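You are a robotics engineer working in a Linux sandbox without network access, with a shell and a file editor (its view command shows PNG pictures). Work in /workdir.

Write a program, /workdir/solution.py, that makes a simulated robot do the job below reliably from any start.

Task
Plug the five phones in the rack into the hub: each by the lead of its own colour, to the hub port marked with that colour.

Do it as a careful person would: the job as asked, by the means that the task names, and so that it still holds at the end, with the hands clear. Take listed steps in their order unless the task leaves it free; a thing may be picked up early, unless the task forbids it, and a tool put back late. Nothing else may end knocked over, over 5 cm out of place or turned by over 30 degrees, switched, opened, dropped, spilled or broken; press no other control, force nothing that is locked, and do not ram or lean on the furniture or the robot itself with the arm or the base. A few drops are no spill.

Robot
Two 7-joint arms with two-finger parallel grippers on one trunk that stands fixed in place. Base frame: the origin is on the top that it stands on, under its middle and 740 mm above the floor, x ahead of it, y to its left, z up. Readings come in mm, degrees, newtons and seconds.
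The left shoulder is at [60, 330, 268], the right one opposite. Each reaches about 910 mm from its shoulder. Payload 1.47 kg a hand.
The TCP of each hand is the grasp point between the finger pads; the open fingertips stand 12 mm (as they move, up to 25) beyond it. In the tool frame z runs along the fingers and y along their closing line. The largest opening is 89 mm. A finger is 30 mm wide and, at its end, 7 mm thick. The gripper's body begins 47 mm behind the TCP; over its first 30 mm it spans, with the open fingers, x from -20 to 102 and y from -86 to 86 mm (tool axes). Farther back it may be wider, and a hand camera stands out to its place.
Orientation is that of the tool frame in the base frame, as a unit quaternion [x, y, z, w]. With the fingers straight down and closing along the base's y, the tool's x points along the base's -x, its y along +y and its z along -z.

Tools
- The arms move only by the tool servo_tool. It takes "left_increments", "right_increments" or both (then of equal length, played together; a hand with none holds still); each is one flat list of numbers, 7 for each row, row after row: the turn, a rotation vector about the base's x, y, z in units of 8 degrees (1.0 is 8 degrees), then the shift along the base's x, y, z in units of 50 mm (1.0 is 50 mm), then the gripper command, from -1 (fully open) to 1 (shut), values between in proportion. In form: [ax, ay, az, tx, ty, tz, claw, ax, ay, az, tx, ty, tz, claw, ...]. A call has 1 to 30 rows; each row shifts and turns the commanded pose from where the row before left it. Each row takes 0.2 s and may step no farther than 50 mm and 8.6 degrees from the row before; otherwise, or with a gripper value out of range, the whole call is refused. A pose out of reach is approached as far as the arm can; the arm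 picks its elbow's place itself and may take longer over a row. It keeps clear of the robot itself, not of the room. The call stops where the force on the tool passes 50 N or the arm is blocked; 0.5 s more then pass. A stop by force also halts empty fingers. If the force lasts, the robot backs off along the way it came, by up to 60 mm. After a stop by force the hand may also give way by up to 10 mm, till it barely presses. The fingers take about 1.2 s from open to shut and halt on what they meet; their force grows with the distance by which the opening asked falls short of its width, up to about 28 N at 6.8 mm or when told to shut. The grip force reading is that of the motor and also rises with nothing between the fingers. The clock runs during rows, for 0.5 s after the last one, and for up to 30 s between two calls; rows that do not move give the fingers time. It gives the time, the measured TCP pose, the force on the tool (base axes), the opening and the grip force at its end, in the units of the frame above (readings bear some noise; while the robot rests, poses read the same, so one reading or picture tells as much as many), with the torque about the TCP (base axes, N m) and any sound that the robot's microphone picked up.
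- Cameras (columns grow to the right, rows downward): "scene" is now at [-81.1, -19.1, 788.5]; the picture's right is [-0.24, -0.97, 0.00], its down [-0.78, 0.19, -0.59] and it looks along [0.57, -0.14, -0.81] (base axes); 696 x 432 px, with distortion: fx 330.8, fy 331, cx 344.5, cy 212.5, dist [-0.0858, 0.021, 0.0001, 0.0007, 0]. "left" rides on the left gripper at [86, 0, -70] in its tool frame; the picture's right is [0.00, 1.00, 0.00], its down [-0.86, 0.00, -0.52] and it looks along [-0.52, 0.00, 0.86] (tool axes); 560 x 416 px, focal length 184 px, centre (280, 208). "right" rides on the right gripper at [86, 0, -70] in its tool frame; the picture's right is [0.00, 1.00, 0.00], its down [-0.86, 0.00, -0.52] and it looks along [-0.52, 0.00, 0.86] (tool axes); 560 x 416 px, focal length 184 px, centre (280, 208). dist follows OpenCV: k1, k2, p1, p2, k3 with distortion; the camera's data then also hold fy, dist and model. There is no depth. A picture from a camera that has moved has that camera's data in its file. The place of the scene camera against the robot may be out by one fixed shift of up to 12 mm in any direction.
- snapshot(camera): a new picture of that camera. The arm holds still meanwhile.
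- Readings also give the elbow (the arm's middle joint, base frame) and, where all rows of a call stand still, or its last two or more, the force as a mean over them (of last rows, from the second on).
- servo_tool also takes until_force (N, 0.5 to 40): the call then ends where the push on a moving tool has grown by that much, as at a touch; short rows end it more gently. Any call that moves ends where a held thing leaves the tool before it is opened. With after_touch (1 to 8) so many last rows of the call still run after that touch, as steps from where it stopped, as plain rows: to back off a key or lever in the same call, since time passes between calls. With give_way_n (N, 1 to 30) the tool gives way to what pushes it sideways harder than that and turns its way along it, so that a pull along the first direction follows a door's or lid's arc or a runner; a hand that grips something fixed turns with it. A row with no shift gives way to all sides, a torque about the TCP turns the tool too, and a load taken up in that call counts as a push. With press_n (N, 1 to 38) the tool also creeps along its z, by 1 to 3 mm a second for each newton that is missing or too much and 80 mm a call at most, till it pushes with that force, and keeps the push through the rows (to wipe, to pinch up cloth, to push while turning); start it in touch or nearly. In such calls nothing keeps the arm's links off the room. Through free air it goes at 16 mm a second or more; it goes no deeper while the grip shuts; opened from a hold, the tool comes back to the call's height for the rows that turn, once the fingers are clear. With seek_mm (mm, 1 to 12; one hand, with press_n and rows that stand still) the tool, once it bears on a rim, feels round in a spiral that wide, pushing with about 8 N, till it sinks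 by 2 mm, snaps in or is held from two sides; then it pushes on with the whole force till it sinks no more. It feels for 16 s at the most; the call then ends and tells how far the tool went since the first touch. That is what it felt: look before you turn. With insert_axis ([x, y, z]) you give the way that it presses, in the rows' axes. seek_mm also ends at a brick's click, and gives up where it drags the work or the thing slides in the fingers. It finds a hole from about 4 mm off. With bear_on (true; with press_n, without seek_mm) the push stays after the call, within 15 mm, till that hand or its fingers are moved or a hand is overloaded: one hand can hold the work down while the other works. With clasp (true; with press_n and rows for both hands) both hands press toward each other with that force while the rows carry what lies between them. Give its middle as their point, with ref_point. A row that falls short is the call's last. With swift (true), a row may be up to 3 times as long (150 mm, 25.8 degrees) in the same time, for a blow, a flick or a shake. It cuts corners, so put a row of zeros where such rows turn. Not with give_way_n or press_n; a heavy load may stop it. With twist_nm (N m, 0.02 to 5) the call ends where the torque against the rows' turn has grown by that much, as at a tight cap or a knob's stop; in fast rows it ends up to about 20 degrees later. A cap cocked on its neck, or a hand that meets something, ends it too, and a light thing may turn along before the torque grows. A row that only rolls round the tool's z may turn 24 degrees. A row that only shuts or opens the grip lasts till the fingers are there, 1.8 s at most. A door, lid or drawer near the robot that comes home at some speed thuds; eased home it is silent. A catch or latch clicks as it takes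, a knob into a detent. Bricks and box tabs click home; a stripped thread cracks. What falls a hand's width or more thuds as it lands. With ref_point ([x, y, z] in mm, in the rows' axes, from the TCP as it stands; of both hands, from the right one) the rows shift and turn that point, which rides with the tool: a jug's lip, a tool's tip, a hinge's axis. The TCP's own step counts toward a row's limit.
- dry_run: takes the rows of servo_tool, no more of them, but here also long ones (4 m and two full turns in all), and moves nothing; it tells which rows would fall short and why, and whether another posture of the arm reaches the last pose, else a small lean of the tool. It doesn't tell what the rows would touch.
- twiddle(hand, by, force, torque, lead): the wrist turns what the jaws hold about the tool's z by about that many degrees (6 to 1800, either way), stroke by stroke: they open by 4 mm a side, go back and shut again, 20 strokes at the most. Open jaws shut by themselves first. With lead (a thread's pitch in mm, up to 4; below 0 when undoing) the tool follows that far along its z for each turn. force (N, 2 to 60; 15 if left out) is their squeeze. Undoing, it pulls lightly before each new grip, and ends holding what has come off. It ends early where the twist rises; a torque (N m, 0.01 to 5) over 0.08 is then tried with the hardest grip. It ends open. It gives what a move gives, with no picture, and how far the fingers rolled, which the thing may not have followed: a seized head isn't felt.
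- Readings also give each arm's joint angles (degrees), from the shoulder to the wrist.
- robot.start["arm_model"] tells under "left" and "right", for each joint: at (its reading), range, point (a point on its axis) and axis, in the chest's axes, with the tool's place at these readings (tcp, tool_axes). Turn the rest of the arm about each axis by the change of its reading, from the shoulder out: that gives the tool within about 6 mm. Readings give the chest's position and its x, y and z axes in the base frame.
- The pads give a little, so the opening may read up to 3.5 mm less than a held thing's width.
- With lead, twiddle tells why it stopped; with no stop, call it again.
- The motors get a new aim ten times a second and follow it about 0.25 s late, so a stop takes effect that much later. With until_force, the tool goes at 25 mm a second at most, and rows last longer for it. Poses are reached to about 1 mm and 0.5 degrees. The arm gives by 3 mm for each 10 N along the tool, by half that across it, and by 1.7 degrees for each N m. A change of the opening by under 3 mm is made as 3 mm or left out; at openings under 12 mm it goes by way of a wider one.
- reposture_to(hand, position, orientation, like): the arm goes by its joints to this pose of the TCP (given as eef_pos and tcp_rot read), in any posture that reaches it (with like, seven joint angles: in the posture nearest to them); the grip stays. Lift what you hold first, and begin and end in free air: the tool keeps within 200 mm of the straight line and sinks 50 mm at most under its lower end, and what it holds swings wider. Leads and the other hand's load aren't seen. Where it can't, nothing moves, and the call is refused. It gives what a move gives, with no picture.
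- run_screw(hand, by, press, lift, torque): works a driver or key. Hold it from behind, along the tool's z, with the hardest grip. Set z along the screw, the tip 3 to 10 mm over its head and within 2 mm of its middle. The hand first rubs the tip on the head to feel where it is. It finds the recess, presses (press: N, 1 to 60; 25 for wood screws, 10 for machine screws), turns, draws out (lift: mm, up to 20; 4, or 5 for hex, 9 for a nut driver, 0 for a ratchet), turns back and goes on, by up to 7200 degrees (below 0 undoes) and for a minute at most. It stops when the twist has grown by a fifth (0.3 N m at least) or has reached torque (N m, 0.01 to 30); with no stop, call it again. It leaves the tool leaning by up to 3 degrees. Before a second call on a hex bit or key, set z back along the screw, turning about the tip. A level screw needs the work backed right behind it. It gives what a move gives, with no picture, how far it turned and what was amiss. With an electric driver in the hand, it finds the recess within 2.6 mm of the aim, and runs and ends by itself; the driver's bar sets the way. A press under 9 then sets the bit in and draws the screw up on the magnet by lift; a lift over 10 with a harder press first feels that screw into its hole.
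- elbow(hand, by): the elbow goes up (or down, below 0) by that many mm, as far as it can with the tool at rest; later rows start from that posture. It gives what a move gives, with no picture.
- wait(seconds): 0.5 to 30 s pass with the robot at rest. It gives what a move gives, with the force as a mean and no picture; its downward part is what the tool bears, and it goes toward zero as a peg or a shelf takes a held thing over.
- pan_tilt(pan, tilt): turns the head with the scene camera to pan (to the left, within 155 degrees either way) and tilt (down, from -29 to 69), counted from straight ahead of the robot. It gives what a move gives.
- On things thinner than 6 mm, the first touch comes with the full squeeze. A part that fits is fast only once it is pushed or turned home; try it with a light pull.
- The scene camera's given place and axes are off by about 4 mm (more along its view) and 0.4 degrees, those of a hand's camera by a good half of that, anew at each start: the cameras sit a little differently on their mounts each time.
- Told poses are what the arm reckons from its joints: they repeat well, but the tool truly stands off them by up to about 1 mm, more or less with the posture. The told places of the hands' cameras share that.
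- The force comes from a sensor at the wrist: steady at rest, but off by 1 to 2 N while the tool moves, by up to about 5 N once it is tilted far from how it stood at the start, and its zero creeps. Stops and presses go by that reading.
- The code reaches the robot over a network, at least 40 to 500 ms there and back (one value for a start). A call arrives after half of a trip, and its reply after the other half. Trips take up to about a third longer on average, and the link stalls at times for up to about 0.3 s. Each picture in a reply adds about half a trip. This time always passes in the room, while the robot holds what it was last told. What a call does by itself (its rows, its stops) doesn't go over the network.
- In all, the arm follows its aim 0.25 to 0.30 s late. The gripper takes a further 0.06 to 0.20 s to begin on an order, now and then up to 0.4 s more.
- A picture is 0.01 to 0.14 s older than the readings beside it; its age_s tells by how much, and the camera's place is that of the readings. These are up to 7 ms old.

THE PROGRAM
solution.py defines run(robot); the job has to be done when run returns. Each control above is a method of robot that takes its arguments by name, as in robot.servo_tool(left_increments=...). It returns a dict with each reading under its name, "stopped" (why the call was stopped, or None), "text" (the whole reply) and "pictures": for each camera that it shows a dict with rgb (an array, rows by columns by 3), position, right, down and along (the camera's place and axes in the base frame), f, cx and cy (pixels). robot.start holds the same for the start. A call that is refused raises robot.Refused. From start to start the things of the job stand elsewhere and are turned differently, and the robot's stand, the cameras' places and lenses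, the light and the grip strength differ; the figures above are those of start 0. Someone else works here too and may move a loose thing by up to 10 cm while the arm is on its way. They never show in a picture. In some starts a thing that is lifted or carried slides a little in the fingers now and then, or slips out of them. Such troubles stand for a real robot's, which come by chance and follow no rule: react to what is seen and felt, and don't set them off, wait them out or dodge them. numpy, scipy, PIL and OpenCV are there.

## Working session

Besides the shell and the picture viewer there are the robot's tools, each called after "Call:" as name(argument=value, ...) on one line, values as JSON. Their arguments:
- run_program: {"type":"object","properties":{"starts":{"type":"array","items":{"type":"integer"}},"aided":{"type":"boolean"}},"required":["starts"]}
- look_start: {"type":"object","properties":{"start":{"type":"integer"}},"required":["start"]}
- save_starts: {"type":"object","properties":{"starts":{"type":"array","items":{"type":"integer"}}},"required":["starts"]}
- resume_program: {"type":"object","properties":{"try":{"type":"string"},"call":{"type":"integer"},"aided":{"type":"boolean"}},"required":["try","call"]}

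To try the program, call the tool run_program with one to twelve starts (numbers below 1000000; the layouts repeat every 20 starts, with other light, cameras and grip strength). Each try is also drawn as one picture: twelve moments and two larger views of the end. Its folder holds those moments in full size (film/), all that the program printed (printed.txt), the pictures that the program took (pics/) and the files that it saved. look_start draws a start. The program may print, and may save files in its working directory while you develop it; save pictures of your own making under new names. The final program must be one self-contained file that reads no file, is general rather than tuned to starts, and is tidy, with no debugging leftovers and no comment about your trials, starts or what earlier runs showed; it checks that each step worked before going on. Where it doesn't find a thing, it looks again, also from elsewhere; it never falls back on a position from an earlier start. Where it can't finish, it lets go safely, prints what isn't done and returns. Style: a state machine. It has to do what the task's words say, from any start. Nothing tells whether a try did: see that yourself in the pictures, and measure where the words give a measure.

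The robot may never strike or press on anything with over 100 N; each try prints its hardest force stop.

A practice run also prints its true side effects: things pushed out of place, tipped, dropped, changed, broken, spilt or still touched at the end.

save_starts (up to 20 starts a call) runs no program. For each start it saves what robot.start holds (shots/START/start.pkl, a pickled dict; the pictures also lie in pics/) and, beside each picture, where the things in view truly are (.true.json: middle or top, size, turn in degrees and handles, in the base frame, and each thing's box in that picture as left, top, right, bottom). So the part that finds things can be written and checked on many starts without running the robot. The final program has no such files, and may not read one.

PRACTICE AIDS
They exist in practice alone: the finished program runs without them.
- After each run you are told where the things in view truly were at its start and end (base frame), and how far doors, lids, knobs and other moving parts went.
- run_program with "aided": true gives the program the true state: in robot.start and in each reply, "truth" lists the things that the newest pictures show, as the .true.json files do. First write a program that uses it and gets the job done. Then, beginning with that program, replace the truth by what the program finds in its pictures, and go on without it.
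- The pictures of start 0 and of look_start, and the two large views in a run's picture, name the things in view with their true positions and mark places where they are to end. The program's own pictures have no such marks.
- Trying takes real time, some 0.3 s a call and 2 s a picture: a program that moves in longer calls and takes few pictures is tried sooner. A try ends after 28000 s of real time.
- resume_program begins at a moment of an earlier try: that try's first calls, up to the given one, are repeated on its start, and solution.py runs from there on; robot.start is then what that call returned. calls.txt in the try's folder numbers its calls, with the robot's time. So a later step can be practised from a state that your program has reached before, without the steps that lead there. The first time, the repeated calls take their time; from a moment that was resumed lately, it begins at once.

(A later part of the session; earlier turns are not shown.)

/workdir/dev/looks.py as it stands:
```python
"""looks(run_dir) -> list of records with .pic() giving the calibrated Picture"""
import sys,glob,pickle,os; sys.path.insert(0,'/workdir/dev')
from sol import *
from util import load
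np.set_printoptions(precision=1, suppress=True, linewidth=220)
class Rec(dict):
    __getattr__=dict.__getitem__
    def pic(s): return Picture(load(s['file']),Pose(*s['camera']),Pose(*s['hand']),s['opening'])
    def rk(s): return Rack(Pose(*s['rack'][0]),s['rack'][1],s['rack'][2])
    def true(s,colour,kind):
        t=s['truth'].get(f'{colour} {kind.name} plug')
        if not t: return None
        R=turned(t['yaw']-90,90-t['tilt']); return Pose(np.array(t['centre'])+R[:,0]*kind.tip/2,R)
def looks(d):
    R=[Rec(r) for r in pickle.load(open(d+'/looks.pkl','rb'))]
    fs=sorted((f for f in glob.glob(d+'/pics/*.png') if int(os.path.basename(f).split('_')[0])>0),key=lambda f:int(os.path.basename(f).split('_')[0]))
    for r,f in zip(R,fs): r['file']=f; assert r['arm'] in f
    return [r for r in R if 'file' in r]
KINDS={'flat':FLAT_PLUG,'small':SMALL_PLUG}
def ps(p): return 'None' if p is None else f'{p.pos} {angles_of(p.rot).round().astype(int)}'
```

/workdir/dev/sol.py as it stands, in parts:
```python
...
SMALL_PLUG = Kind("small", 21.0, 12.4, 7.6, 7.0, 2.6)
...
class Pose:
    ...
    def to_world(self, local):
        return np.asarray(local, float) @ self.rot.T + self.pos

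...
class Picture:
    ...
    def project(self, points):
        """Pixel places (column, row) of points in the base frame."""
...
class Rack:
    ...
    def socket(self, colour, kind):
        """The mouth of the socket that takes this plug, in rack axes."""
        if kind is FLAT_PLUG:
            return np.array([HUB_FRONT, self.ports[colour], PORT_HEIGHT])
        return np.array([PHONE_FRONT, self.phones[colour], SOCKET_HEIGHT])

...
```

Call:
run_program(starts=[132,133,135,136,137,138,139,140,141,142,143,154])

```text
start 132: the program ran to its end; ended at 850 s after 478 calls; force stops 0; side effects: none; picture: runs/036_start132/film.png
truly, at the start (base frame, mm): green lead middle [436.0, -375.0, 7.0]; green flat plug middle [292.0, -375.0, 9.0], turned 90.0 degrees; green small plug middle [577.0, -376.0, 9.0], turned -90.0 degrees; red lead middle [424.0, -337.0, 7.0]; red flat plug middle [568.0, -338.0, 9.0], turned -90.0 degrees; red small plug middle [283.0, -336.0, 9.0], turned 90.0 degrees; purple lead middle [435.0, -299.0, 7.0]; purple flat plug middle [292.0, -299.0, 9.0], turned 90.0 degrees; purple small plug middle [577.0, -300.0, 9.0], turned -90.0 degrees; blue lead middle [423.0, -261.0, 7.0]; blue flat plug middle [566.0, -261.0, 9.0], turned -90.0 degrees; blue small plug middle [281.0, -260.0, 9.0], turned 90.0 degrees; yellow lead middle [433.0, -223.0, 7.0]; yellow flat plug middle [289.0, -223.0, 9.0], turned 90.0 degrees; yellow small plug middle [574.0, -224.0, 9.0], turned -90.0 degrees; flashing hub middle [374.0, 87.0, 86.0], turned 94.0 degrees
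truly, at the end (base frame, mm): green lead middle [512.0, 169.0, 44.0]; green flat plug middle [409.0, 193.0, 88.0], turned 95.0 degrees; green small plug middle [497.0, 95.0, 49.0], turned 95.0 degrees; red lead middle [522.0, 1.0, 56.0]; red flat plug middle [419.0, 38.0, 88.0], turned 95.0 degrees; red small plug middle [509.0, -81.0, 49.0], turned 93.0 degrees; purple lead middle [511.0, 191.0, 56.0]; purple flat plug middle [412.0, 141.0, 88.0], turned 93.0 degrees; purple small plug middle [485.0, 271.0, 49.0], turned 94.0 degrees; blue lead middle [518.0, 115.0, 46.0]; blue flat plug middle [415.0, 89.0, 88.0], turned 92.0 degrees; blue small plug middle [491.0, 182.0, 49.0], turned 93.0 degrees; yellow lead middle [520.0, 26.0, 44.0]; yellow flat plug middle [422.0, -14.0, 88.0], turned 95.0 degrees; yellow small plug middle [503.0, 7.0, 49.0], turned 94.0 degrees; cased phone middle [401.0, 265.0, 49.0], turned 94.0 degrees
All five phones are plugged into the hub.
real 2972 cpu 23 sim 850 calls 478 probes 10

start 133: the program ran to its end; ended at 693 s after 473 calls; force stops 0; side effects: none; picture: runs/036_start133/film.png
truly, at the start (base frame, mm): green lead middle [430.0, -377.0, 7.0]; green flat plug middle [287.0, -375.0, 9.0], turned 89.0 degrees; green small plug middle [572.0, -379.0, 9.0], turned -91.0 degrees; red lead middle [419.0, -339.0, 7.0]; red flat plug middle [563.0, -341.0, 9.0], turned -91.0 degrees; red small plug middle [278.0, -337.0, 9.0], turned 89.0 degrees; purple lead middle [431.0, -301.0, 7.0]; purple flat plug middle [287.0, -299.0, 9.0], turned 89.0 degrees; purple small plug middle [572.0, -303.0, 9.0], turned -91.0 degrees; blue lead middle [418.0, -263.0, 7.0]; blue flat plug middle [562.0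, -265.0, 9.0], turned -91.0 degrees; blue small plug middle [277.0, -261.0, 9.0], turned 89.0 degrees; yellow lead middle [429.0, -225.0, 7.0]; yellow flat plug middle [285.0, -223.0, 9.0], turned 89.0 degrees; yellow small plug middle [570.0, -227.0, 9.0], turned -91.0 degrees; cased phone middle [418.0, -50.0, 49.0], turned 95.0 degrees
truly, at the end (base frame, mm): green lead middle [500.0, 205.0, 44.0]; green flat plug middle [396.0, 229.0, 88.0], turned 97.0 degrees; green small plug middle [486.0, 132.0, 49.0], turned 96.0 degrees; red lead middle [513.0, 39.0, 56.0]; red flat plug middle [409.0, 73.0, 88.0], turned 95.0 degrees; red small plug middle [500.0, -43.0, 49.0], turned 95.0 degrees; purple lead middle [498.0, 229.0, 56.0]; purple flat plug middle [400.0, 176.0, 88.0], turned 94.0 degrees; purple small plug middle [471.0, 307.0, 49.0], turned 95.0 degrees; blue lead middle [507.0, 152.0, 45.0]; blue flat plug middle [405.0, 124.0, 88.0], turned 91.0 degrees; blue small plug middle [478.0, 219.0, 49.0], turned 94.0 degrees; yellow lead middle [511.0, 64.0, 44.0]; yellow flat plug middle [414.0, 22.0, 88.0], turned 96.0 degrees; yellow small plug middle [493.0, 44.0, 49.0], turned 95.0 degrees; cased phone middle [387.0, 300.0, 49.0], turned 95.0 degrees
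All five phones are plugged into the hub.
real 2613 cpu 23 sim 693 calls 473 probes 10

start 135: the program ran to its end; ended at 824 s after 478 calls; force stops 0; side effects: none; picture: runs/036_start135/film.png
truly, at the start (base frame, mm): green lead middle [513.0, -430.0, 7.0]; green flat plug middle [370.0, -427.0, 9.0], turned 89.0 degrees; green small plug middle [655.0, -432.0, 9.0], turned -91.0 degrees; red lead middle [502.0, -392.0, 7.0]; red flat plug middle [645.0, -394.0, 9.0], turned -91.0 degrees; red small plug middle [361.0, -389.0, 9.0], turned 89.0 degrees; purple lead middle [514.0, -354.0, 7.0]; purple flat plug middle [370.0, -351.0, 9.0], turned 89.0 degrees; purple small plug middle [655.0, -356.0, 9.0], turned -91.0 degrees; blue lead middle [501.0, -315.0, 7.0]; blue flat plug middle [645.0, -318.0, 9.0], turned -91.0 degrees; blue small plug middle [360.0, -313.0, 9.0], turned 89.0 degrees; yellow lead middle [512.0, -278.0, 7.0]; yellow flat plug middle [368.0, -275.0, 9.0], turned 89.0 degrees; yellow small plug middle [653.0, -280.0, 9.0], turned -91.0 degrees; flashing hub middle [359.0, 36.0, 86.0], turned 91.0 degrees
truly, at the end (base frame, mm): green lead middle [501.0, 111.0, 44.0]; green flat plug middle [399.0, 141.0, 88.0], turned 93.0 degrees; green small plug middle [482.0, 38.0, 49.0], turned 92.0 degrees; red lead middle [503.0, -57.0, 56.0]; red flat plug middle [401.0, -16.0, 88.0], turned 91.0 degrees; red small plug middle [485.0, -138.0, 49.0], turned 91.0 degrees; purple lead middle [501.0, 134.0, 56.0]; purple flat plug middle [399.0, 88.0, 88.0], turned 91.0 degrees; purple small plug middle [479.0, 214.0, 49.0], turned 92.0 degrees; blue lead middle [504.0, 58.0, 46.0]; blue flat plug middle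 [401.0, 36.0, 88.0], turned 90.0 degrees; blue small plug middle [480.0, 126.0, 49.0], turned 90.0 degrees; yellow lead middle [502.0, -32.0, 44.0]; yellow flat plug middle [402.0, -68.0, 88.0], turned 91.0 degrees; yellow small plug middle [484.0, -50.0, 48.0], turned 91.0 degrees; blue staff t-shirt middle [127.0, 552.0, 44.0], its own corners (two of the hem, then the upper outer ends) [[135.0, 458.0, 3.0], [108.0, 562.0, 2.0], [256.0, 471.0, 12.0], [68.0, 483.0, 1.0]], the middle of its top edge [159.0, 662.0, 4.0], 12% lying open
All five phones are plugged into the hub.
real 2869 cpu 24 sim 824 calls 478 probes 10

start 136: the program ran to its end; ended at 720 s after 465 calls; force stops 0; side effects: none; picture: runs/036_start136/film.png
truly, at the start (base frame, mm): green lead middle [445.0, -368.0, 7.0]; green flat plug middle [302.0, -371.0, 9.0], turned 91.0 degrees; green small plug middle [586.0, -365.0, 9.0], turned -89.0 degrees; red lead middle [432.0, -330.0, 7.0]; red flat plug middle [576.0, -327.0, 9.0], turned -89.0 degrees; red small plug middle [291.0, -333.0, 9.0], turned 91.0 degrees; purple lead middle [443.0, -292.0, 7.0]; purple flat plug middle [299.0, -295.0, 9.0], turned 91.0 degrees; purple small plug middle [584.0, -289.0, 9.0], turned -89.0 degrees; blue lead middle [429.0, -254.0, 7.0]; blue flat plug middle [572.0, -251.0, 9.0], turned -89.0 degrees; blue small plug middle [287.0, -257.0, 9.0], turned 91.0 degrees; yellow lead middle [438.0, -216.0, 7.0]; yellow flat plug middle [294.0, -219.0, 9.0], turned 91.0 degrees; yellow small plug middle [579.0, -213.0, 9.0], turned -89.0 degrees; cased phone middle [430.0, -40.0, 49.0], turned 101.0 degrees
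truly, at the end (base frame, mm): green lead middle [486.0, 223.0, 44.0]; green flat plug middle [380.0, 236.0, 88.0], turned 103.0 degrees; green small plug middle [479.0, 148.0, 49.0], turned 102.0 degrees; red lead middle [517.0, 58.0, 55.0]; red flat plug middle [409.0, 82.0, 88.0], turned 101.0 degrees; red small plug middle [511.0, -25.0, 49.0], turned 101.0 degrees; purple lead middle [482.0, 246.0, 56.0]; purple flat plug middle [390.0, 184.0, 88.0], turned 100.0 degrees; purple small plug middle [447.0, 321.0, 49.0], turned 101.0 degrees; blue lead middle [501.0, 172.0, 50.0]; blue flat plug middle [399.0, 133.0, 88.0], turned 99.0 degrees; blue small plug middle [463.0, 234.0, 49.0], turned 99.0 degrees; yellow lead middle [511.0, 83.0, 44.0]; yellow flat plug middle [418.0, 31.0, 88.0], turned 101.0 degrees; yellow small plug middle [495.0, 61.0, 49.0], turned 101.0 degrees; cased phone middle [364.0, 306.0, 49.0], turned 101.0 degrees
All five phones are plugged into the hub.
real 2623 cpu 24 sim 720 calls 465 probes 10

start 137: the program ran to its end; ended at 683 s after 481 calls; force stops 0; side effects: none; picture: runs/036_start137/film.png
truly, at the start (base frame, mm): green lead middle [490.0, -429.0, 7.0]; green flat plug middle [346.0, -435.0, 9.0], turned 93.0 degrees; green small plug middle [631.0, -422.0, 9.0], turned -87.0 degrees; red lead middle [476.0, -391.0, 7.0]; red flat plug middle [619.0, -384.0, 9.0], turned -87.0 degrees; red small plug middle [335.0, -398.0, 9.0], turned 93.0 degrees; purple lead middle [485.0, -353.0, 7.0]; purple flat plug middle [342.0, -360.0, 9.0], turned 93.0 degrees; purple small plug middle [626.0, -346.0, 9.0], turned -87.0 degrees; blue lead middle [471.0, -315.0, 7.0]; blue flat plug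 middle [614.0, -308.0, 9.0], turned -87.0 degrees; blue small plug middle [329.0, -322.0, 9.0], turned 93.0 degrees; yellow lead middle [479.0, -277.0, 7.0]; yellow flat plug middle [335.0, -284.0, 9.0], turned 93.0 degrees; yellow small plug middle [620.0, -270.0, 9.0], turned -87.0 degrees; flashing hub middle [332.0, 48.0, 86.0], turned 90.0 degrees
truly, at the end (base frame, mm): green lead middle [475.0, 125.0, 44.0]; green flat plug middle [374.0, 153.0, 88.0], turned 95.0 degrees; green small plug middle [456.0, 50.0, 49.0], turned 98.0 degrees; red lead middle [475.0, -47.0, 56.0]; red flat plug middle [374.0, -3.0, 88.0], turned 91.0 degrees; red small plug middle [456.0, -128.0, 49.0], turned 90.0 degrees; purple lead middle [475.0, 144.0, 56.0]; purple flat plug middle [373.0, 100.0, 88.0], turned 90.0 degrees; purple small plug middle [454.0, 225.0, 49.0], turned 90.0 degrees; blue lead middle [478.0, 69.0, 45.0]; blue flat plug middle [374.0, 48.0, 88.0], turned 88.0 degrees; blue small plug middle [454.0, 137.0, 49.0], turned 90.0 degrees; yellow lead middle [474.0, -21.0, 44.0]; yellow flat plug middle [374.0, -55.0, 88.0], turned 91.0 degrees; yellow small plug middle [455.0, -39.0, 49.0], turned 90.0 degrees; blue staff t-shirt middle [127.0, 552.0, 44.0], its own corners (two of the hem, then the upper outer ends) [[135.0, 458.0, 3.0], [108.0, 562.0, 2.0], [256.0, 471.0, 12.0], [68.0, 483.0, 1.0]], the middle of its top edge [159.0, 662.0, 4.0], 12% lying open
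All five phones are plugged into the hub.
real 2595 cpu 25 sim 683 calls 481 probes 10

start 138: the program ran to its end; ended at 720 s after 476 calls; force stops 0; side effects: none; picture: runs/036_start138/film.png
truly, at the start (base frame, mm): green lead middle [497.0, -456.0, 7.0]; green flat plug middle [354.0, -452.0, 9.0], turned 88.0 degrees; green small plug middle [638.0, -460.0, 9.0], turned -92.0 degrees; red lead middle [486.0, -418.0, 7.0]; red flat plug middle [630.0, -422.0, 9.0], turned -92.0 degrees; red small plug middle [345.0, -413.0, 9.0], turned 88.0 degrees; purple lead middle [498.0, -380.0, 7.0]; purple flat plug middle [355.0, -376.0, 9.0], turned 88.0 degrees; purple small plug middle [640.0, -384.0, 9.0], turned -92.0 degrees; blue lead middle [487.0, -341.0, 7.0]; blue flat plug middle [630.0, -346.0, 9.0], turned -92.0 degrees; blue small plug middle [345.0, -337.0, 9.0], turned 88.0 degrees; yellow lead middle [498.0, -304.0, 7.0]; yellow flat plug middle [354.0, -300.0, 9.0], turned 88.0 degrees; yellow small plug middle [639.0, -308.0, 9.0], turned -92.0 degrees; flashing hub middle [363.0, 34.0, 86.0], turned 99.0 degrees
truly, at the end (base frame, mm): green lead middle [494.0, 128.0, 44.0]; green flat plug middle [389.0, 143.0, 88.0], turned 100.0 degrees; green small plug middle [484.0, 53.0, 49.0], turned 102.0 degrees; red lead middle [518.0, -40.0, 56.0]; red flat plug middle [412.0, -12.0, 88.0], turned 99.0 degrees; red small plug middle [511.0, -122.0, 49.0], turned 99.0 degrees; purple lead middle [491.0, 149.0, 56.0]; purple flat plug middle [396.0, 91.0, 88.0], turned 97.0 degrees; purple small plug middle [458.0, 226.0, 49.0], turned 99.0 degrees; blue lead middle [504.0, 74.0, 45.0]; blue flat plug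 middle [405.0, 39.0, 88.0], turned 96.0 degrees; blue small plug middle [471.0, 139.0, 49.0], turned 98.0 degrees; yellow lead middle [515.0, -14.0, 44.0]; yellow flat plug middle [420.0, -62.0, 88.0], turned 101.0 degrees; yellow small plug middle [498.0, -35.0, 49.0], turned 99.0 degrees; blue staff t-shirt middle [127.0, 502.0, 44.0], its own corners (two of the hem, then the upper outer ends) [[135.0, 408.0, 3.0], [108.0, 512.0, 2.0], [256.0, 421.0, 12.0], [68.0, 433.0, 1.0]], the middle of its top edge [159.0, 612.0, 4.0], 12% lying open
All five phones are plugged into the hub.
real 2693 cpu 25 sim 720 calls 476 probes 10

start 139: the program ran to its end; ended at 793 s after 480 calls; force stops 0; side effects: none; picture: runs/036_start139/film.png
truly, at the start (base frame, mm): green lead middle [449.0, -366.0, 7.0]; green flat plug middle [306.0, -378.0, 9.0], turned 95.0 degrees; green small plug middle [590.0, -354.0, 9.0], turned -85.0 degrees; red lead middle [434.0, -329.0, 7.0]; red flat plug middle [577.0, -317.0, 9.0], turned -85.0 degrees; red small plug middle [293.0, -341.0, 9.0], turned 95.0 degrees; purple lead middle [442.0, -290.0, 7.0]; purple flat plug middle [299.0, -302.0, 9.0], turned 95.0 degrees; purple small plug middle [583.0, -278.0, 9.0], turned -85.0 degrees; blue lead middle [426.0, -253.0, 7.0]; blue flat plug middle [569.0, -241.0, 9.0], turned -85.0 degrees; blue small plug middle [285.0, -265.0, 9.0], turned 95.0 degrees; yellow lead middle [433.0, -215.0, 7.0]; yellow flat plug middle [290.0, -227.0, 9.0], turned 95.0 degrees; yellow small plug middle [573.0, -203.0, 9.0], turned -85.0 degrees; cased phone middle [340.0, -74.0, 49.0], turned 88.0 degrees
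truly, at the end (base frame, mm): green lead middle [450.0, 172.0, 44.0]; green flat plug middle [349.0, 206.0, 88.0], turned 89.0 degrees; green small plug middle [427.0, 100.0, 49.0], turned 91.0 degrees; red lead middle [444.0, 3.0, 56.0]; red flat plug middle [345.0, 50.0, 88.0], turned 89.0 degrees; red small plug middle [422.0, -77.0, 49.0], turned 88.0 degrees; purple lead middle [451.0, 193.0, 56.0]; purple flat plug middle [348.0, 153.0, 88.0], turned 86.0 degrees; purple small plug middle [432.0, 276.0, 49.0], turned 89.0 degrees; blue lead middle [451.0, 118.0, 46.0]; blue flat plug middle [346.0, 101.0, 88.0], turned 87.0 degrees; blue small plug middle [430.0, 187.0, 49.0], turned 88.0 degrees; yellow lead middle [444.0, 29.0, 43.0]; yellow flat plug middle [343.0, -2.0, 88.0], turned 90.0 degrees; yellow small plug middle [425.0, 11.0, 49.0], turned 88.0 degrees; cased phone middle [349.0, 278.0, 49.0], turned 89.0 degrees
All five phones are plugged into the hub.
real 2822 cpu 24 sim 792 calls 480 probes 10

start 140: the program ran to its end; ended at 714 s after 475 calls; force stops 0; side effects: none; picture: runs/036_start140/film.png
truly, at the start (base frame, mm): green lead middle [516.0, -419.0, 7.0]; green flat plug middle [374.0, -432.0, 9.0], turned 96.0 degrees; green small plug middle [657.0, -405.0, 9.0], turned -85.0 degrees; red lead middle [501.0, -382.0, 7.0]; red flat plug middle [644.0, -368.0, 9.0], turned -85.0 degrees; red small plug middle [360.0, -395.0, 9.0], turned 95.0 degrees; purple lead middle [508.0, -343.0, 7.0]; purple flat plug middle [365.0, -357.0, 9.0], turned 96.0 degrees; purple small plug middle [649.0, -329.0, 9.0], turned -85.0 degrees; blue lead middle [492.0, -306.0, 7.0]; blue flat plug middle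 [635.0, -293.0, 9.0], turned -85.0 degrees; blue small plug middle [351.0, -320.0, 9.0], turned 95.0 degrees; yellow lead middle [498.0, -268.0, 7.0]; yellow flat plug middle [355.0, -281.0, 9.0], turned 96.0 degrees; yellow small plug middle [639.0, -254.0, 9.0], turned -85.0 degrees; flashing hub middle [334.0, 61.0, 86.0], turned 95.0 degrees
truly, at the end (base frame, mm): green lead middle [471.0, 145.0, 44.0]; green flat plug middle [367.0, 168.0, 88.0], turned 96.0 degrees; green small plug middle [456.0, 71.0, 49.0], turned 96.0 degrees; red lead middle [483.0, -22.0, 56.0]; red flat plug middle [379.0, 12.0, 88.0], turned 95.0 degrees; red small plug middle [471.0, -104.0, 49.0], turned 95.0 degrees; purple lead middle [469.0, 167.0, 56.0]; purple flat plug middle [371.0, 115.0, 88.0], turned 94.0 degrees; purple small plug middle [441.0, 246.0, 49.0], turned 95.0 degrees; blue lead middle [477.0, 92.0, 45.0]; blue flat plug middle [375.0, 64.0, 88.0], turned 93.0 degrees; blue small plug middle [449.0, 158.0, 49.0], turned 94.0 degrees; yellow lead middle [481.0, 3.0, 44.0]; yellow flat plug middle [384.0, -39.0, 88.0], turned 96.0 degrees; yellow small plug middle [464.0, -17.0, 49.0], turned 95.0 degrees; blue staff t-shirt middle [127.0, 552.0, 44.0], its own corners (two of the hem, then the upper outer ends) [[135.0, 458.0, 3.0], [108.0, 562.0, 2.0], [256.0, 471.0, 12.0], [68.0, 483.0, 1.0]], the middle of its top edge [159.0, 662.0, 4.0], 12% lying open
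All five phones are plugged into the hub.
real 2628 cpu 23 sim 713 calls 475 probes 10

start 141: the program ran to its end; ended at 763 s after 485 calls; force stops 0; side effects: none; picture: runs/036_start141/film.png
truly, at the start (base frame, mm): green lead middle [473.0, -380.0, 7.0]; green flat plug middle [329.0, -384.0, 9.0], turned 92.0 degrees; green small plug middle [614.0, -376.0, 9.0], turned -88.0 degrees; red lead middle [460.0, -342.0, 7.0]; red flat plug middle [603.0, -338.0, 9.0], turned -88.0 degrees; red small plug middle [319.0, -346.0, 9.0], turned 92.0 degrees; purple lead middle [470.0, -304.0, 7.0]; purple flat plug middle [326.0, -308.0, 9.0], turned 92.0 degrees; purple small plug middle [611.0, -300.0, 9.0], turned -88.0 degrees; blue lead middle [456.0, -266.0, 7.0]; blue flat plug middle [599.0, -262.0, 9.0], turned -88.0 degrees; blue small plug middle [314.0, -270.0, 9.0], turned 92.0 degrees; yellow lead middle [465.0, -228.0, 7.0]; yellow flat plug middle [321.0, -232.0, 9.0], turned 92.0 degrees; yellow small plug middle [606.0, -224.0, 9.0], turned -88.0 degrees; cased phone middle [371.0, -59.0, 49.0], turned 80.0 degrees
truly, at the end (base frame, mm): green lead middle [517.0, 168.0, 44.0]; green flat plug middle [423.0, 217.0, 88.0], turned 81.0 degrees; green small plug middle [484.0, 100.0, 49.0], turned 82.0 degrees; red lead middle [487.0, 3.0, 56.0]; red flat plug middle [396.0, 63.0, 88.0], turned 81.0 degrees; red small plug middle [452.0, -73.0, 49.0], turned 80.0 degrees; purple lead middle [521.0, 189.0, 56.0]; purple flat plug middle [413.0, 165.0, 88.0], turned 79.0 degrees; purple small plug middle [515.0, 273.0, 49.0], turned 80.0 degrees; blue lead middle [510.0, 113.0, 45.0]; blue flat plug middle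 [404.0, 113.0, 88.0], turned 76.0 degrees; blue small plug middle [500.0, 186.0, 49.0], turned 77.0 degrees; yellow lead middle [490.0, 28.0, 44.0]; yellow flat plug middle [385.0, 12.0, 88.0], turned 81.0 degrees; yellow small plug middle [468.0, 13.0, 49.0], turned 80.0 degrees; cased phone middle [433.0, 288.0, 49.0], turned 80.0 degrees
All five phones are plugged into the hub.
real 2767 cpu 24 sim 762 calls 485 probes 10

start 142: the program ran to its end; ended at 754 s after 483 calls; force stops 0; side effects: none; picture: runs/036_start142/film.png
truly, at the start (base frame, mm): green lead middle [439.0, -373.0, 7.0]; green flat plug middle [296.0, -363.0, 9.0], turned 86.0 degrees; green small plug middle [580.0, -384.0, 9.0], turned -94.0 degrees; red lead middle [430.0, -335.0, 7.0]; red flat plug middle [573.0, -345.0, 9.0], turned -94.0 degrees; red small plug middle [289.0, -324.0, 9.0], turned 86.0 degrees; purple lead middle [444.0, -298.0, 7.0]; purple flat plug middle [301.0, -287.0, 9.0], turned 86.0 degrees; purple small plug middle [585.0, -308.0, 9.0], turned -94.0 degrees; blue lead middle [434.0, -259.0, 7.0]; blue flat plug middle [577.0, -269.0, 9.0], turned -94.0 degrees; blue small plug middle [293.0, -248.0, 9.0], turned 86.0 degrees; yellow lead middle [447.0, -222.0, 7.0]; yellow flat plug middle [304.0, -211.0, 9.0], turned 86.0 degrees; yellow small plug middle [588.0, -232.0, 9.0], turned -94.0 degrees; cased phone middle [362.0, -52.0, 49.0], turned 83.0 degrees
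truly, at the end (base frame, mm): green lead middle [494.0, 183.0, 44.0]; green flat plug middle [398.0, 227.0, 88.0], turned 87.0 degrees; green small plug middle [465.0, 113.0, 49.0], turned 85.0 degrees; red lead middle [473.0, 16.0, 56.0]; red flat plug middle [378.0, 71.0, 88.0], turned 84.0 degrees; purple lead middle [497.0, 205.0, 56.0]; purple flat plug middle [390.0, 174.0, 88.0], turned 83.0 degrees; purple small plug middle [486.0, 288.0, 49.0], turned 83.0 degrees; blue lead middle [490.0, 129.0, 45.0]; blue flat plug middle [385.0, 122.0, 88.0], turned 80.0 degrees; blue small plug middle [475.0, 200.0, 49.0], turned 83.0 degrees; yellow lead middle [475.0, 41.0, 44.0]; yellow flat plug middle [372.0, 20.0, 88.0], turned 84.0 degrees; yellow small plug middle [454.0, 25.0, 49.0], turned 83.0 degrees; cased phone middle [403.0, 298.0, 49.0], turned 83.0 degrees; cased phone middle [392.0, 210.0, 49.0], turned 83.0 degrees
All five phones are plugged into the hub.
real 2770 cpu 26 sim 753 calls 483 probes 10

start 143: the program ran to its end; ended at 774 s after 479 calls; force stops 0; side effects: none; picture: runs/036_start143/film.png
truly, at the start (base frame, mm): green lead middle [502.0, -433.0, 7.0]; green flat plug middle [359.0, -434.0, 9.0], turned 90.0 degrees; green small plug middle [643.0, -432.0, 9.0], turned -90.0 degrees; red lead middle [490.0, -395.0, 7.0]; red flat plug middle [634.0, -394.0, 9.0], turned -90.0 degrees; red small plug middle [349.0, -396.0, 9.0], turned 90.0 degrees; purple lead middle [501.0, -357.0, 7.0]; purple flat plug middle [357.0, -358.0, 9.0], turned 90.0 degrees; purple small plug middle [642.0, -356.0, 9.0], turned -90.0 degrees; blue lead middle [488.0, -319.0, 7.0]; blue flat plug middle [631.0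, -318.0, 9.0], turned -90.0 degrees; blue small plug middle [346.0, -320.0, 9.0], turned 90.0 degrees; yellow lead middle [498.0, -281.0, 7.0]; yellow flat plug middle [354.0, -282.0, 9.0], turned 90.0 degrees; yellow small plug middle [639.0, -280.0, 9.0], turned -90.0 degrees; flashing hub middle [386.0, 58.0, 86.0], turned 88.0 degrees
truly, at the end (base frame, mm): green lead middle [532.0, 124.0, 44.0]; green flat plug middle [431.0, 160.0, 88.0], turned 89.0 degrees; green small plug middle [508.0, 53.0, 49.0], turned 89.0 degrees; red lead middle [525.0, -43.0, 55.0]; red flat plug middle [425.0, 4.0, 88.0], turned 89.0 degrees; red small plug middle [502.0, -124.0, 49.0], turned 88.0 degrees; purple lead middle [533.0, 147.0, 56.0]; purple flat plug middle [429.0, 108.0, 88.0], turned 87.0 degrees; purple small plug middle [516.0, 229.0, 49.0], turned 88.0 degrees; blue lead middle [532.0, 71.0, 46.0]; blue flat plug middle [427.0, 55.0, 88.0], turned 86.0 degrees; blue small plug middle [512.0, 141.0, 49.0], turned 87.0 degrees; yellow lead middle [525.0, -18.0, 44.0]; yellow flat plug middle [423.0, -48.0, 88.0], turned 88.0 degrees; yellow small plug middle [505.0, -35.0, 49.0], turned 88.0 degrees; blue staff t-shirt middle [127.0, 552.0, 44.0], its own corners (two of the hem, then the upper outer ends) [[135.0, 458.0, 3.0], [108.0, 562.0, 2.0], [256.0, 471.0, 12.0], [68.0, 483.0, 1.0]], the middle of its top edge [159.0, 662.0, 4.0], 12% lying open
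All five phones are plugged into the hub.
real 2800 cpu 25 sim 773 calls 479 probes 10

start 154: the program ran to its end; ended at 853 s after 485 calls; force stops 0; side effects: none; picture: runs/036_start154/film.png
truly, at the start (base frame, mm): green lead middle [435.0, -474.0, 7.0]; green flat plug middle [292.0, -472.0, 9.0], turned 89.0 degrees; green small plug middle [577.0, -477.0, 9.0], turned -91.0 degrees; red lead middle [424.0, -436.0, 7.0]; red flat plug middle [568.0, -439.0, 9.0], turned -91.0 degrees; red small plug middle [283.0, -434.0, 9.0], turned 89.0 degrees; purple lead middle [436.0, -398.0, 7.0]; purple flat plug middle [292.0, -396.0, 9.0], turned 89.0 degrees; purple small plug middle [577.0, -401.0, 9.0], turned -91.0 degrees; blue lead middle [424.0, -360.0, 7.0]; blue flat plug middle [567.0, -363.0, 9.0], turned -91.0 degrees; blue small plug middle [282.0, -357.0, 9.0], turned 89.0 degrees; yellow lead middle [434.0, -322.0, 7.0]; yellow flat plug middle [291.0, -320.0, 9.0], turned 89.0 degrees; yellow small plug middle [575.0, -325.0, 9.0], turned -91.0 degrees; flashing hub middle [298.0, 10.0, 86.0], turned 104.0 degrees
truly, at the end (base frame, mm): green lead middle [419.0, 115.0, 44.0]; green flat plug middle [313.0, 121.0, 88.0], turned 106.0 degrees; green small plug middle [417.0, 40.0, 49.0], turned 107.0 degrees; red lead middle [458.0, -48.0, 55.0]; red flat plug middle [350.0, -31.0, 88.0], turned 104.0 degrees; red small plug middle [460.0, -131.0, 48.0], turned 105.0 degrees; purple lead middle [414.0, 137.0, 56.0]; purple flat plug middle [325.0, 70.0, 88.0], turned 102.0 degrees; purple small plug middle [374.0, 210.0, 49.0], turned 104.0 degrees; blue lead middle [434.0, 63.0, 46.0]; blue flat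 plug middle [338.0, 20.0, 88.0], turned 103.0 degrees; blue small plug middle [395.0, 125.0, 49.0], turned 103.0 degrees; yellow lead middle [451.0, -24.0, 44.0]; yellow flat plug middle [363.0, -81.0, 88.0], turned 105.0 degrees; yellow small plug middle [438.0, -46.0, 49.0], turned 104.0 degrees; lead mat middle [430.0, -398.0, 3.0], turned 89.0 degrees
All five phones are plugged into the hub.
real 2935 cpu 25 sim 853 calls 485 probes 10
```

```bash
cd /workdir; python dev/summ.py 036 | cut -c1-110; grep "seated? green" runs/036_start137/log.txt; grep "seated? red" runs/036_start142/log.txt; cd dev; cat > t46.py <<'EOF'
from looks import *
import sys
def crop(r,colour,kind,k=5,h=45):
    p=r.pic(); rk=r.rk(); c=p.project(rk.pose.to_world(rk.socket(colour,kind)+(12,0,0))).astype(int)
    im=np.pad(np.asarray(p.data['rgb']),((h,h),(h,h),(0,0)))[c[1]:c[1]+2*h,c[0]:c[0]+2*h]
    return cv2.resize(im,None,fx=k,fy=k,interpolation=cv2.INTER_CUBIC)
L=looks('/workdir/runs/036_start137')
a=[r for r in L if r.where[0]=='confirm_seat' and r.job in(('green','small'),('blue','small'))]+[r for r in L if r.where[0]=='review'][1:2]
row1=[crop(r,'green',SMALL_PLUG) for r in a[:3]]
L=looks('/workdir/runs/036_start142')
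a=[r for r in L if r.where[0]=='confirm_seat'][-1:]+[r for r in L if r.where[0]=='review'][:2]
row2=[crop(a[0],'red',SMALL_PLUG),crop(a[1],'red',SMALL_PLUG),crop(a[2],'green',SMALL_PLUG)]
cv2.imwrite('/workdir/tmp/a.png',np.vstack([np.hstack(row1),np.hstack(row2)])[...,::-1])
EOF
python t46.py
```

```text
036_start132 850s gf:15 gs:15 bf:13 bs:16 pf:14 ps:15 yf:13 ys:15 rf:15 rs:15 | rack [(374.7, 86.8, 3.51)] [(3
036_start133 693s gf:14 gs:13 bf:13 bs:13 pf:13 ps:15 yf:13 ys:15 rf:14 rs:16 | rack [(363.4, 121.6, 4.78)] [(
036_start135 824s gf:13 gs:13 bf:13 bs:15 pf:13 ps:14 yf:14 ys:14 rf:15 rs:15 | rack [(359.0, 35.6, 1.15)] [(3
036_start136 720s gf:17 gs:15 bf:16 bs:15 pf:13 ps:14 yf:14 ys:13 rf:14 rs:15 | rack [(358.1, 125.5, 10.65)] [
036_start137 683s gf:15 gs:13 bf:13 bs:15 pf:13 ps:15 yf:15 ys:15 rf:15 rs:14 | rack [(332.3, 48.3, 0.26)] [(3
036_start138 720s gf:14 gs:14 bf:15 bs:15 pf:15 ps:14 yf:13 ys:15 rf:15 rs:14 | rack [(363.7, 33.3, 8.79)] [(3
036_start139 792s gf:15 gs:16 bf:13 bs:15 pf:15 ps:15 yf:14 ys:15 rf:15 rs:17 | rack [(304.5, 103.0, -1.63)] [
036_start140 714s gf:13 gs:13 bf:14 bs:14 pf:14 ps:13 yf:14 ys:14 rf:16 rs:16 | rack [(334.9, 60.5, 4.47)] [(3
036_start141 763s gf:15 gs:15 bf:15 bs:14 pf:14 ps:15 yf:16 ys:15 rf:15 rs:17 | rack [(363.2, 121.6, -10.15)] 
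036_start142 754s gf:13 gs:16 bf:14 bs:16 pf:14 ps:14 yf:14 ys:14 rf:13 rs:15 | rack [(344.5, 127.0, -6.79)] [
036_start143 774s gf:14 gs:14 bf:15 bs:14 pf:13 ps:15 yf:13 ys:14 rf:16 rs:17 | rack [(386.0, 57.9, -2.16)] [(
036_start154 853s gf:15 gs:15 bf:14 bs:13 pf:14 ps:14 yf:15 ys:16 rf:17 rs:13 | rack [(297.8, 9.8, 14.48)] [(2
[71 109s]    seated? green flat True [ 1.4 -1.1  0. ] 0.08 true None
[111 165s]    seated? green small True [ 0.8 -0.9  0. ] 0.05 true None
[478 679s]    seated? green small True [-0.3  2.2  0. ] 0.14 true None
[480 681s]    seated? green flat True [0.1 0.9 0. ] 0.12 true None
[432 679s]    seated? red flat True [-1.1 -0.3  0. ] 0.08 true None
[475 740s]    seated? red small True [-1.8 -0.1  0. ] 0.04 true None
[477 741s]    seated? red small True [-1.8 -0.4  0. ] 0.03 true None
[480 749s]    seated? red flat True [-2.1 -0.3  0. ] 0.07 true None
```

View /workdir/tmp/a.png

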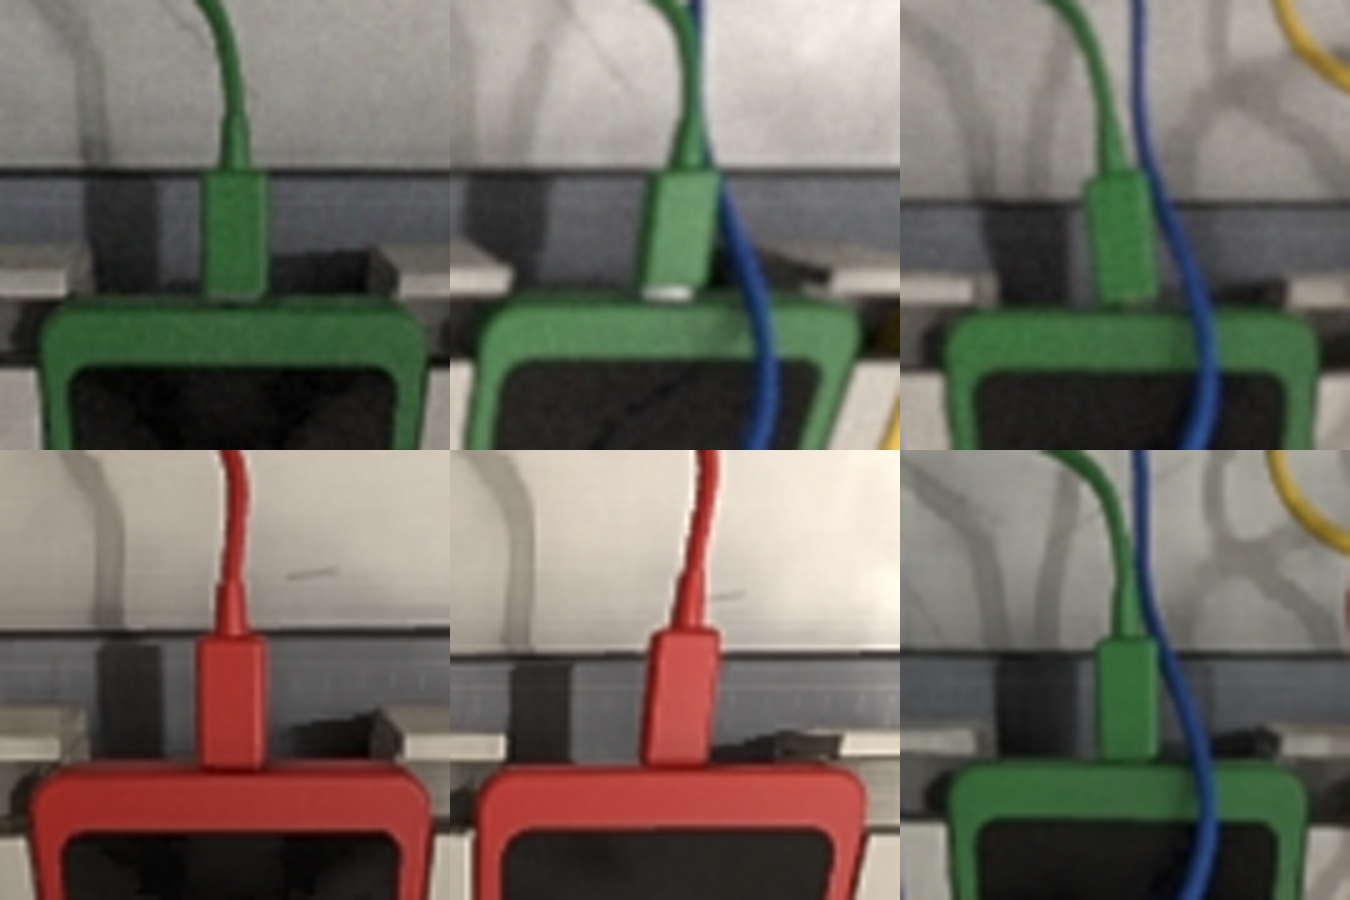

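```bash
cd /workdir; ls; ls dev dev/src runs | head -150; wc -l dev/src/*.py; cat dev/build.sh
```

```text
__pycache__
dev
pics
runs
shots
solution.py
start0
tmp
dev:
base.py
build.sh
e1.py
e2.py
e3.py
e4.py
e5.py
e6.py
e7.py
e8.py
e9.py
ed.py
events.py
faults.py
hooks.py
last.sh
looks.py
mont.py
shim.py
sol.py
src
src_014
src_021
src_025
src_026
src_032
src_033
summ.py
t1.py
t10.py
t11.py
t12.py
t13.py
t14.py
t15.py
t2.py
t20.py
t21.py
t22.py
t23.py
t24.py
t25.py
t26.py
t27.py
t28.py
t3.py
t30.py
t31.py
t32.py
t33.py
t34.py
t35.py
t36.py
t37.py
t38.py
t39.py
t4.py
t40.py
t41.py
t42.py
t43.py
t44.py
t45.py
t46.py
t5.py
t6.py
t7.py
t8.py
t9.py
truth.py
util.py
x1.py
x2.py
x3.py
x3a.py
x4.py
x5.py
x5a.py
x5b.py

dev/src:
10_geometry.py
20_picture.py
30_rack.py
40_plug.py
50_arm.py
60_insert.py
70_task.py

runs:
003_start0
004_start3
005_start3
006_start3
007_start3
008_start3
009_start3
010_start3
011_start0
011_start13
011_start7
012_start3
013_start3
013_start5
014_start0
014_start1
014_start10
014_start11
014_start12
014_start13
014_start2
014_start4
014_start6
014_start7
014_start8
014_start9
015_start1
016_start1
017_start1
018_start1
019_start1
020_start1
021_start1
021_start10
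021_start13
021_start14
021_start15
021_start16
021_start17
021_start18
021_start19
021_start4
021_start5
021_start9
022_start18
023_start18
024_start18
025_start20
025_start22
025_start23
025_start26
025_start27
025_start28
025_start31
025_start32
025_start33
025_start34
025_start36
025_start38
  130 dev/src/10_geometry.py
  136 dev/src/20_picture.py
  145 dev/src/30_rack.py
   93 dev/src/40_plug.py
  164 dev/src/50_arm.py
   84 dev/src/60_insert.py
  512 dev/src/70_task.py
 1264 total
#!/bin/bash
cd /workdir; cat dev/src/*.py > dev/sol.py
if [ "$1" = dev ]; then cat dev/sol.py dev/hooks.py $2 > solution.py; elif [ "$1" = final ]; then cp dev/sol.py solution.py; fi
```

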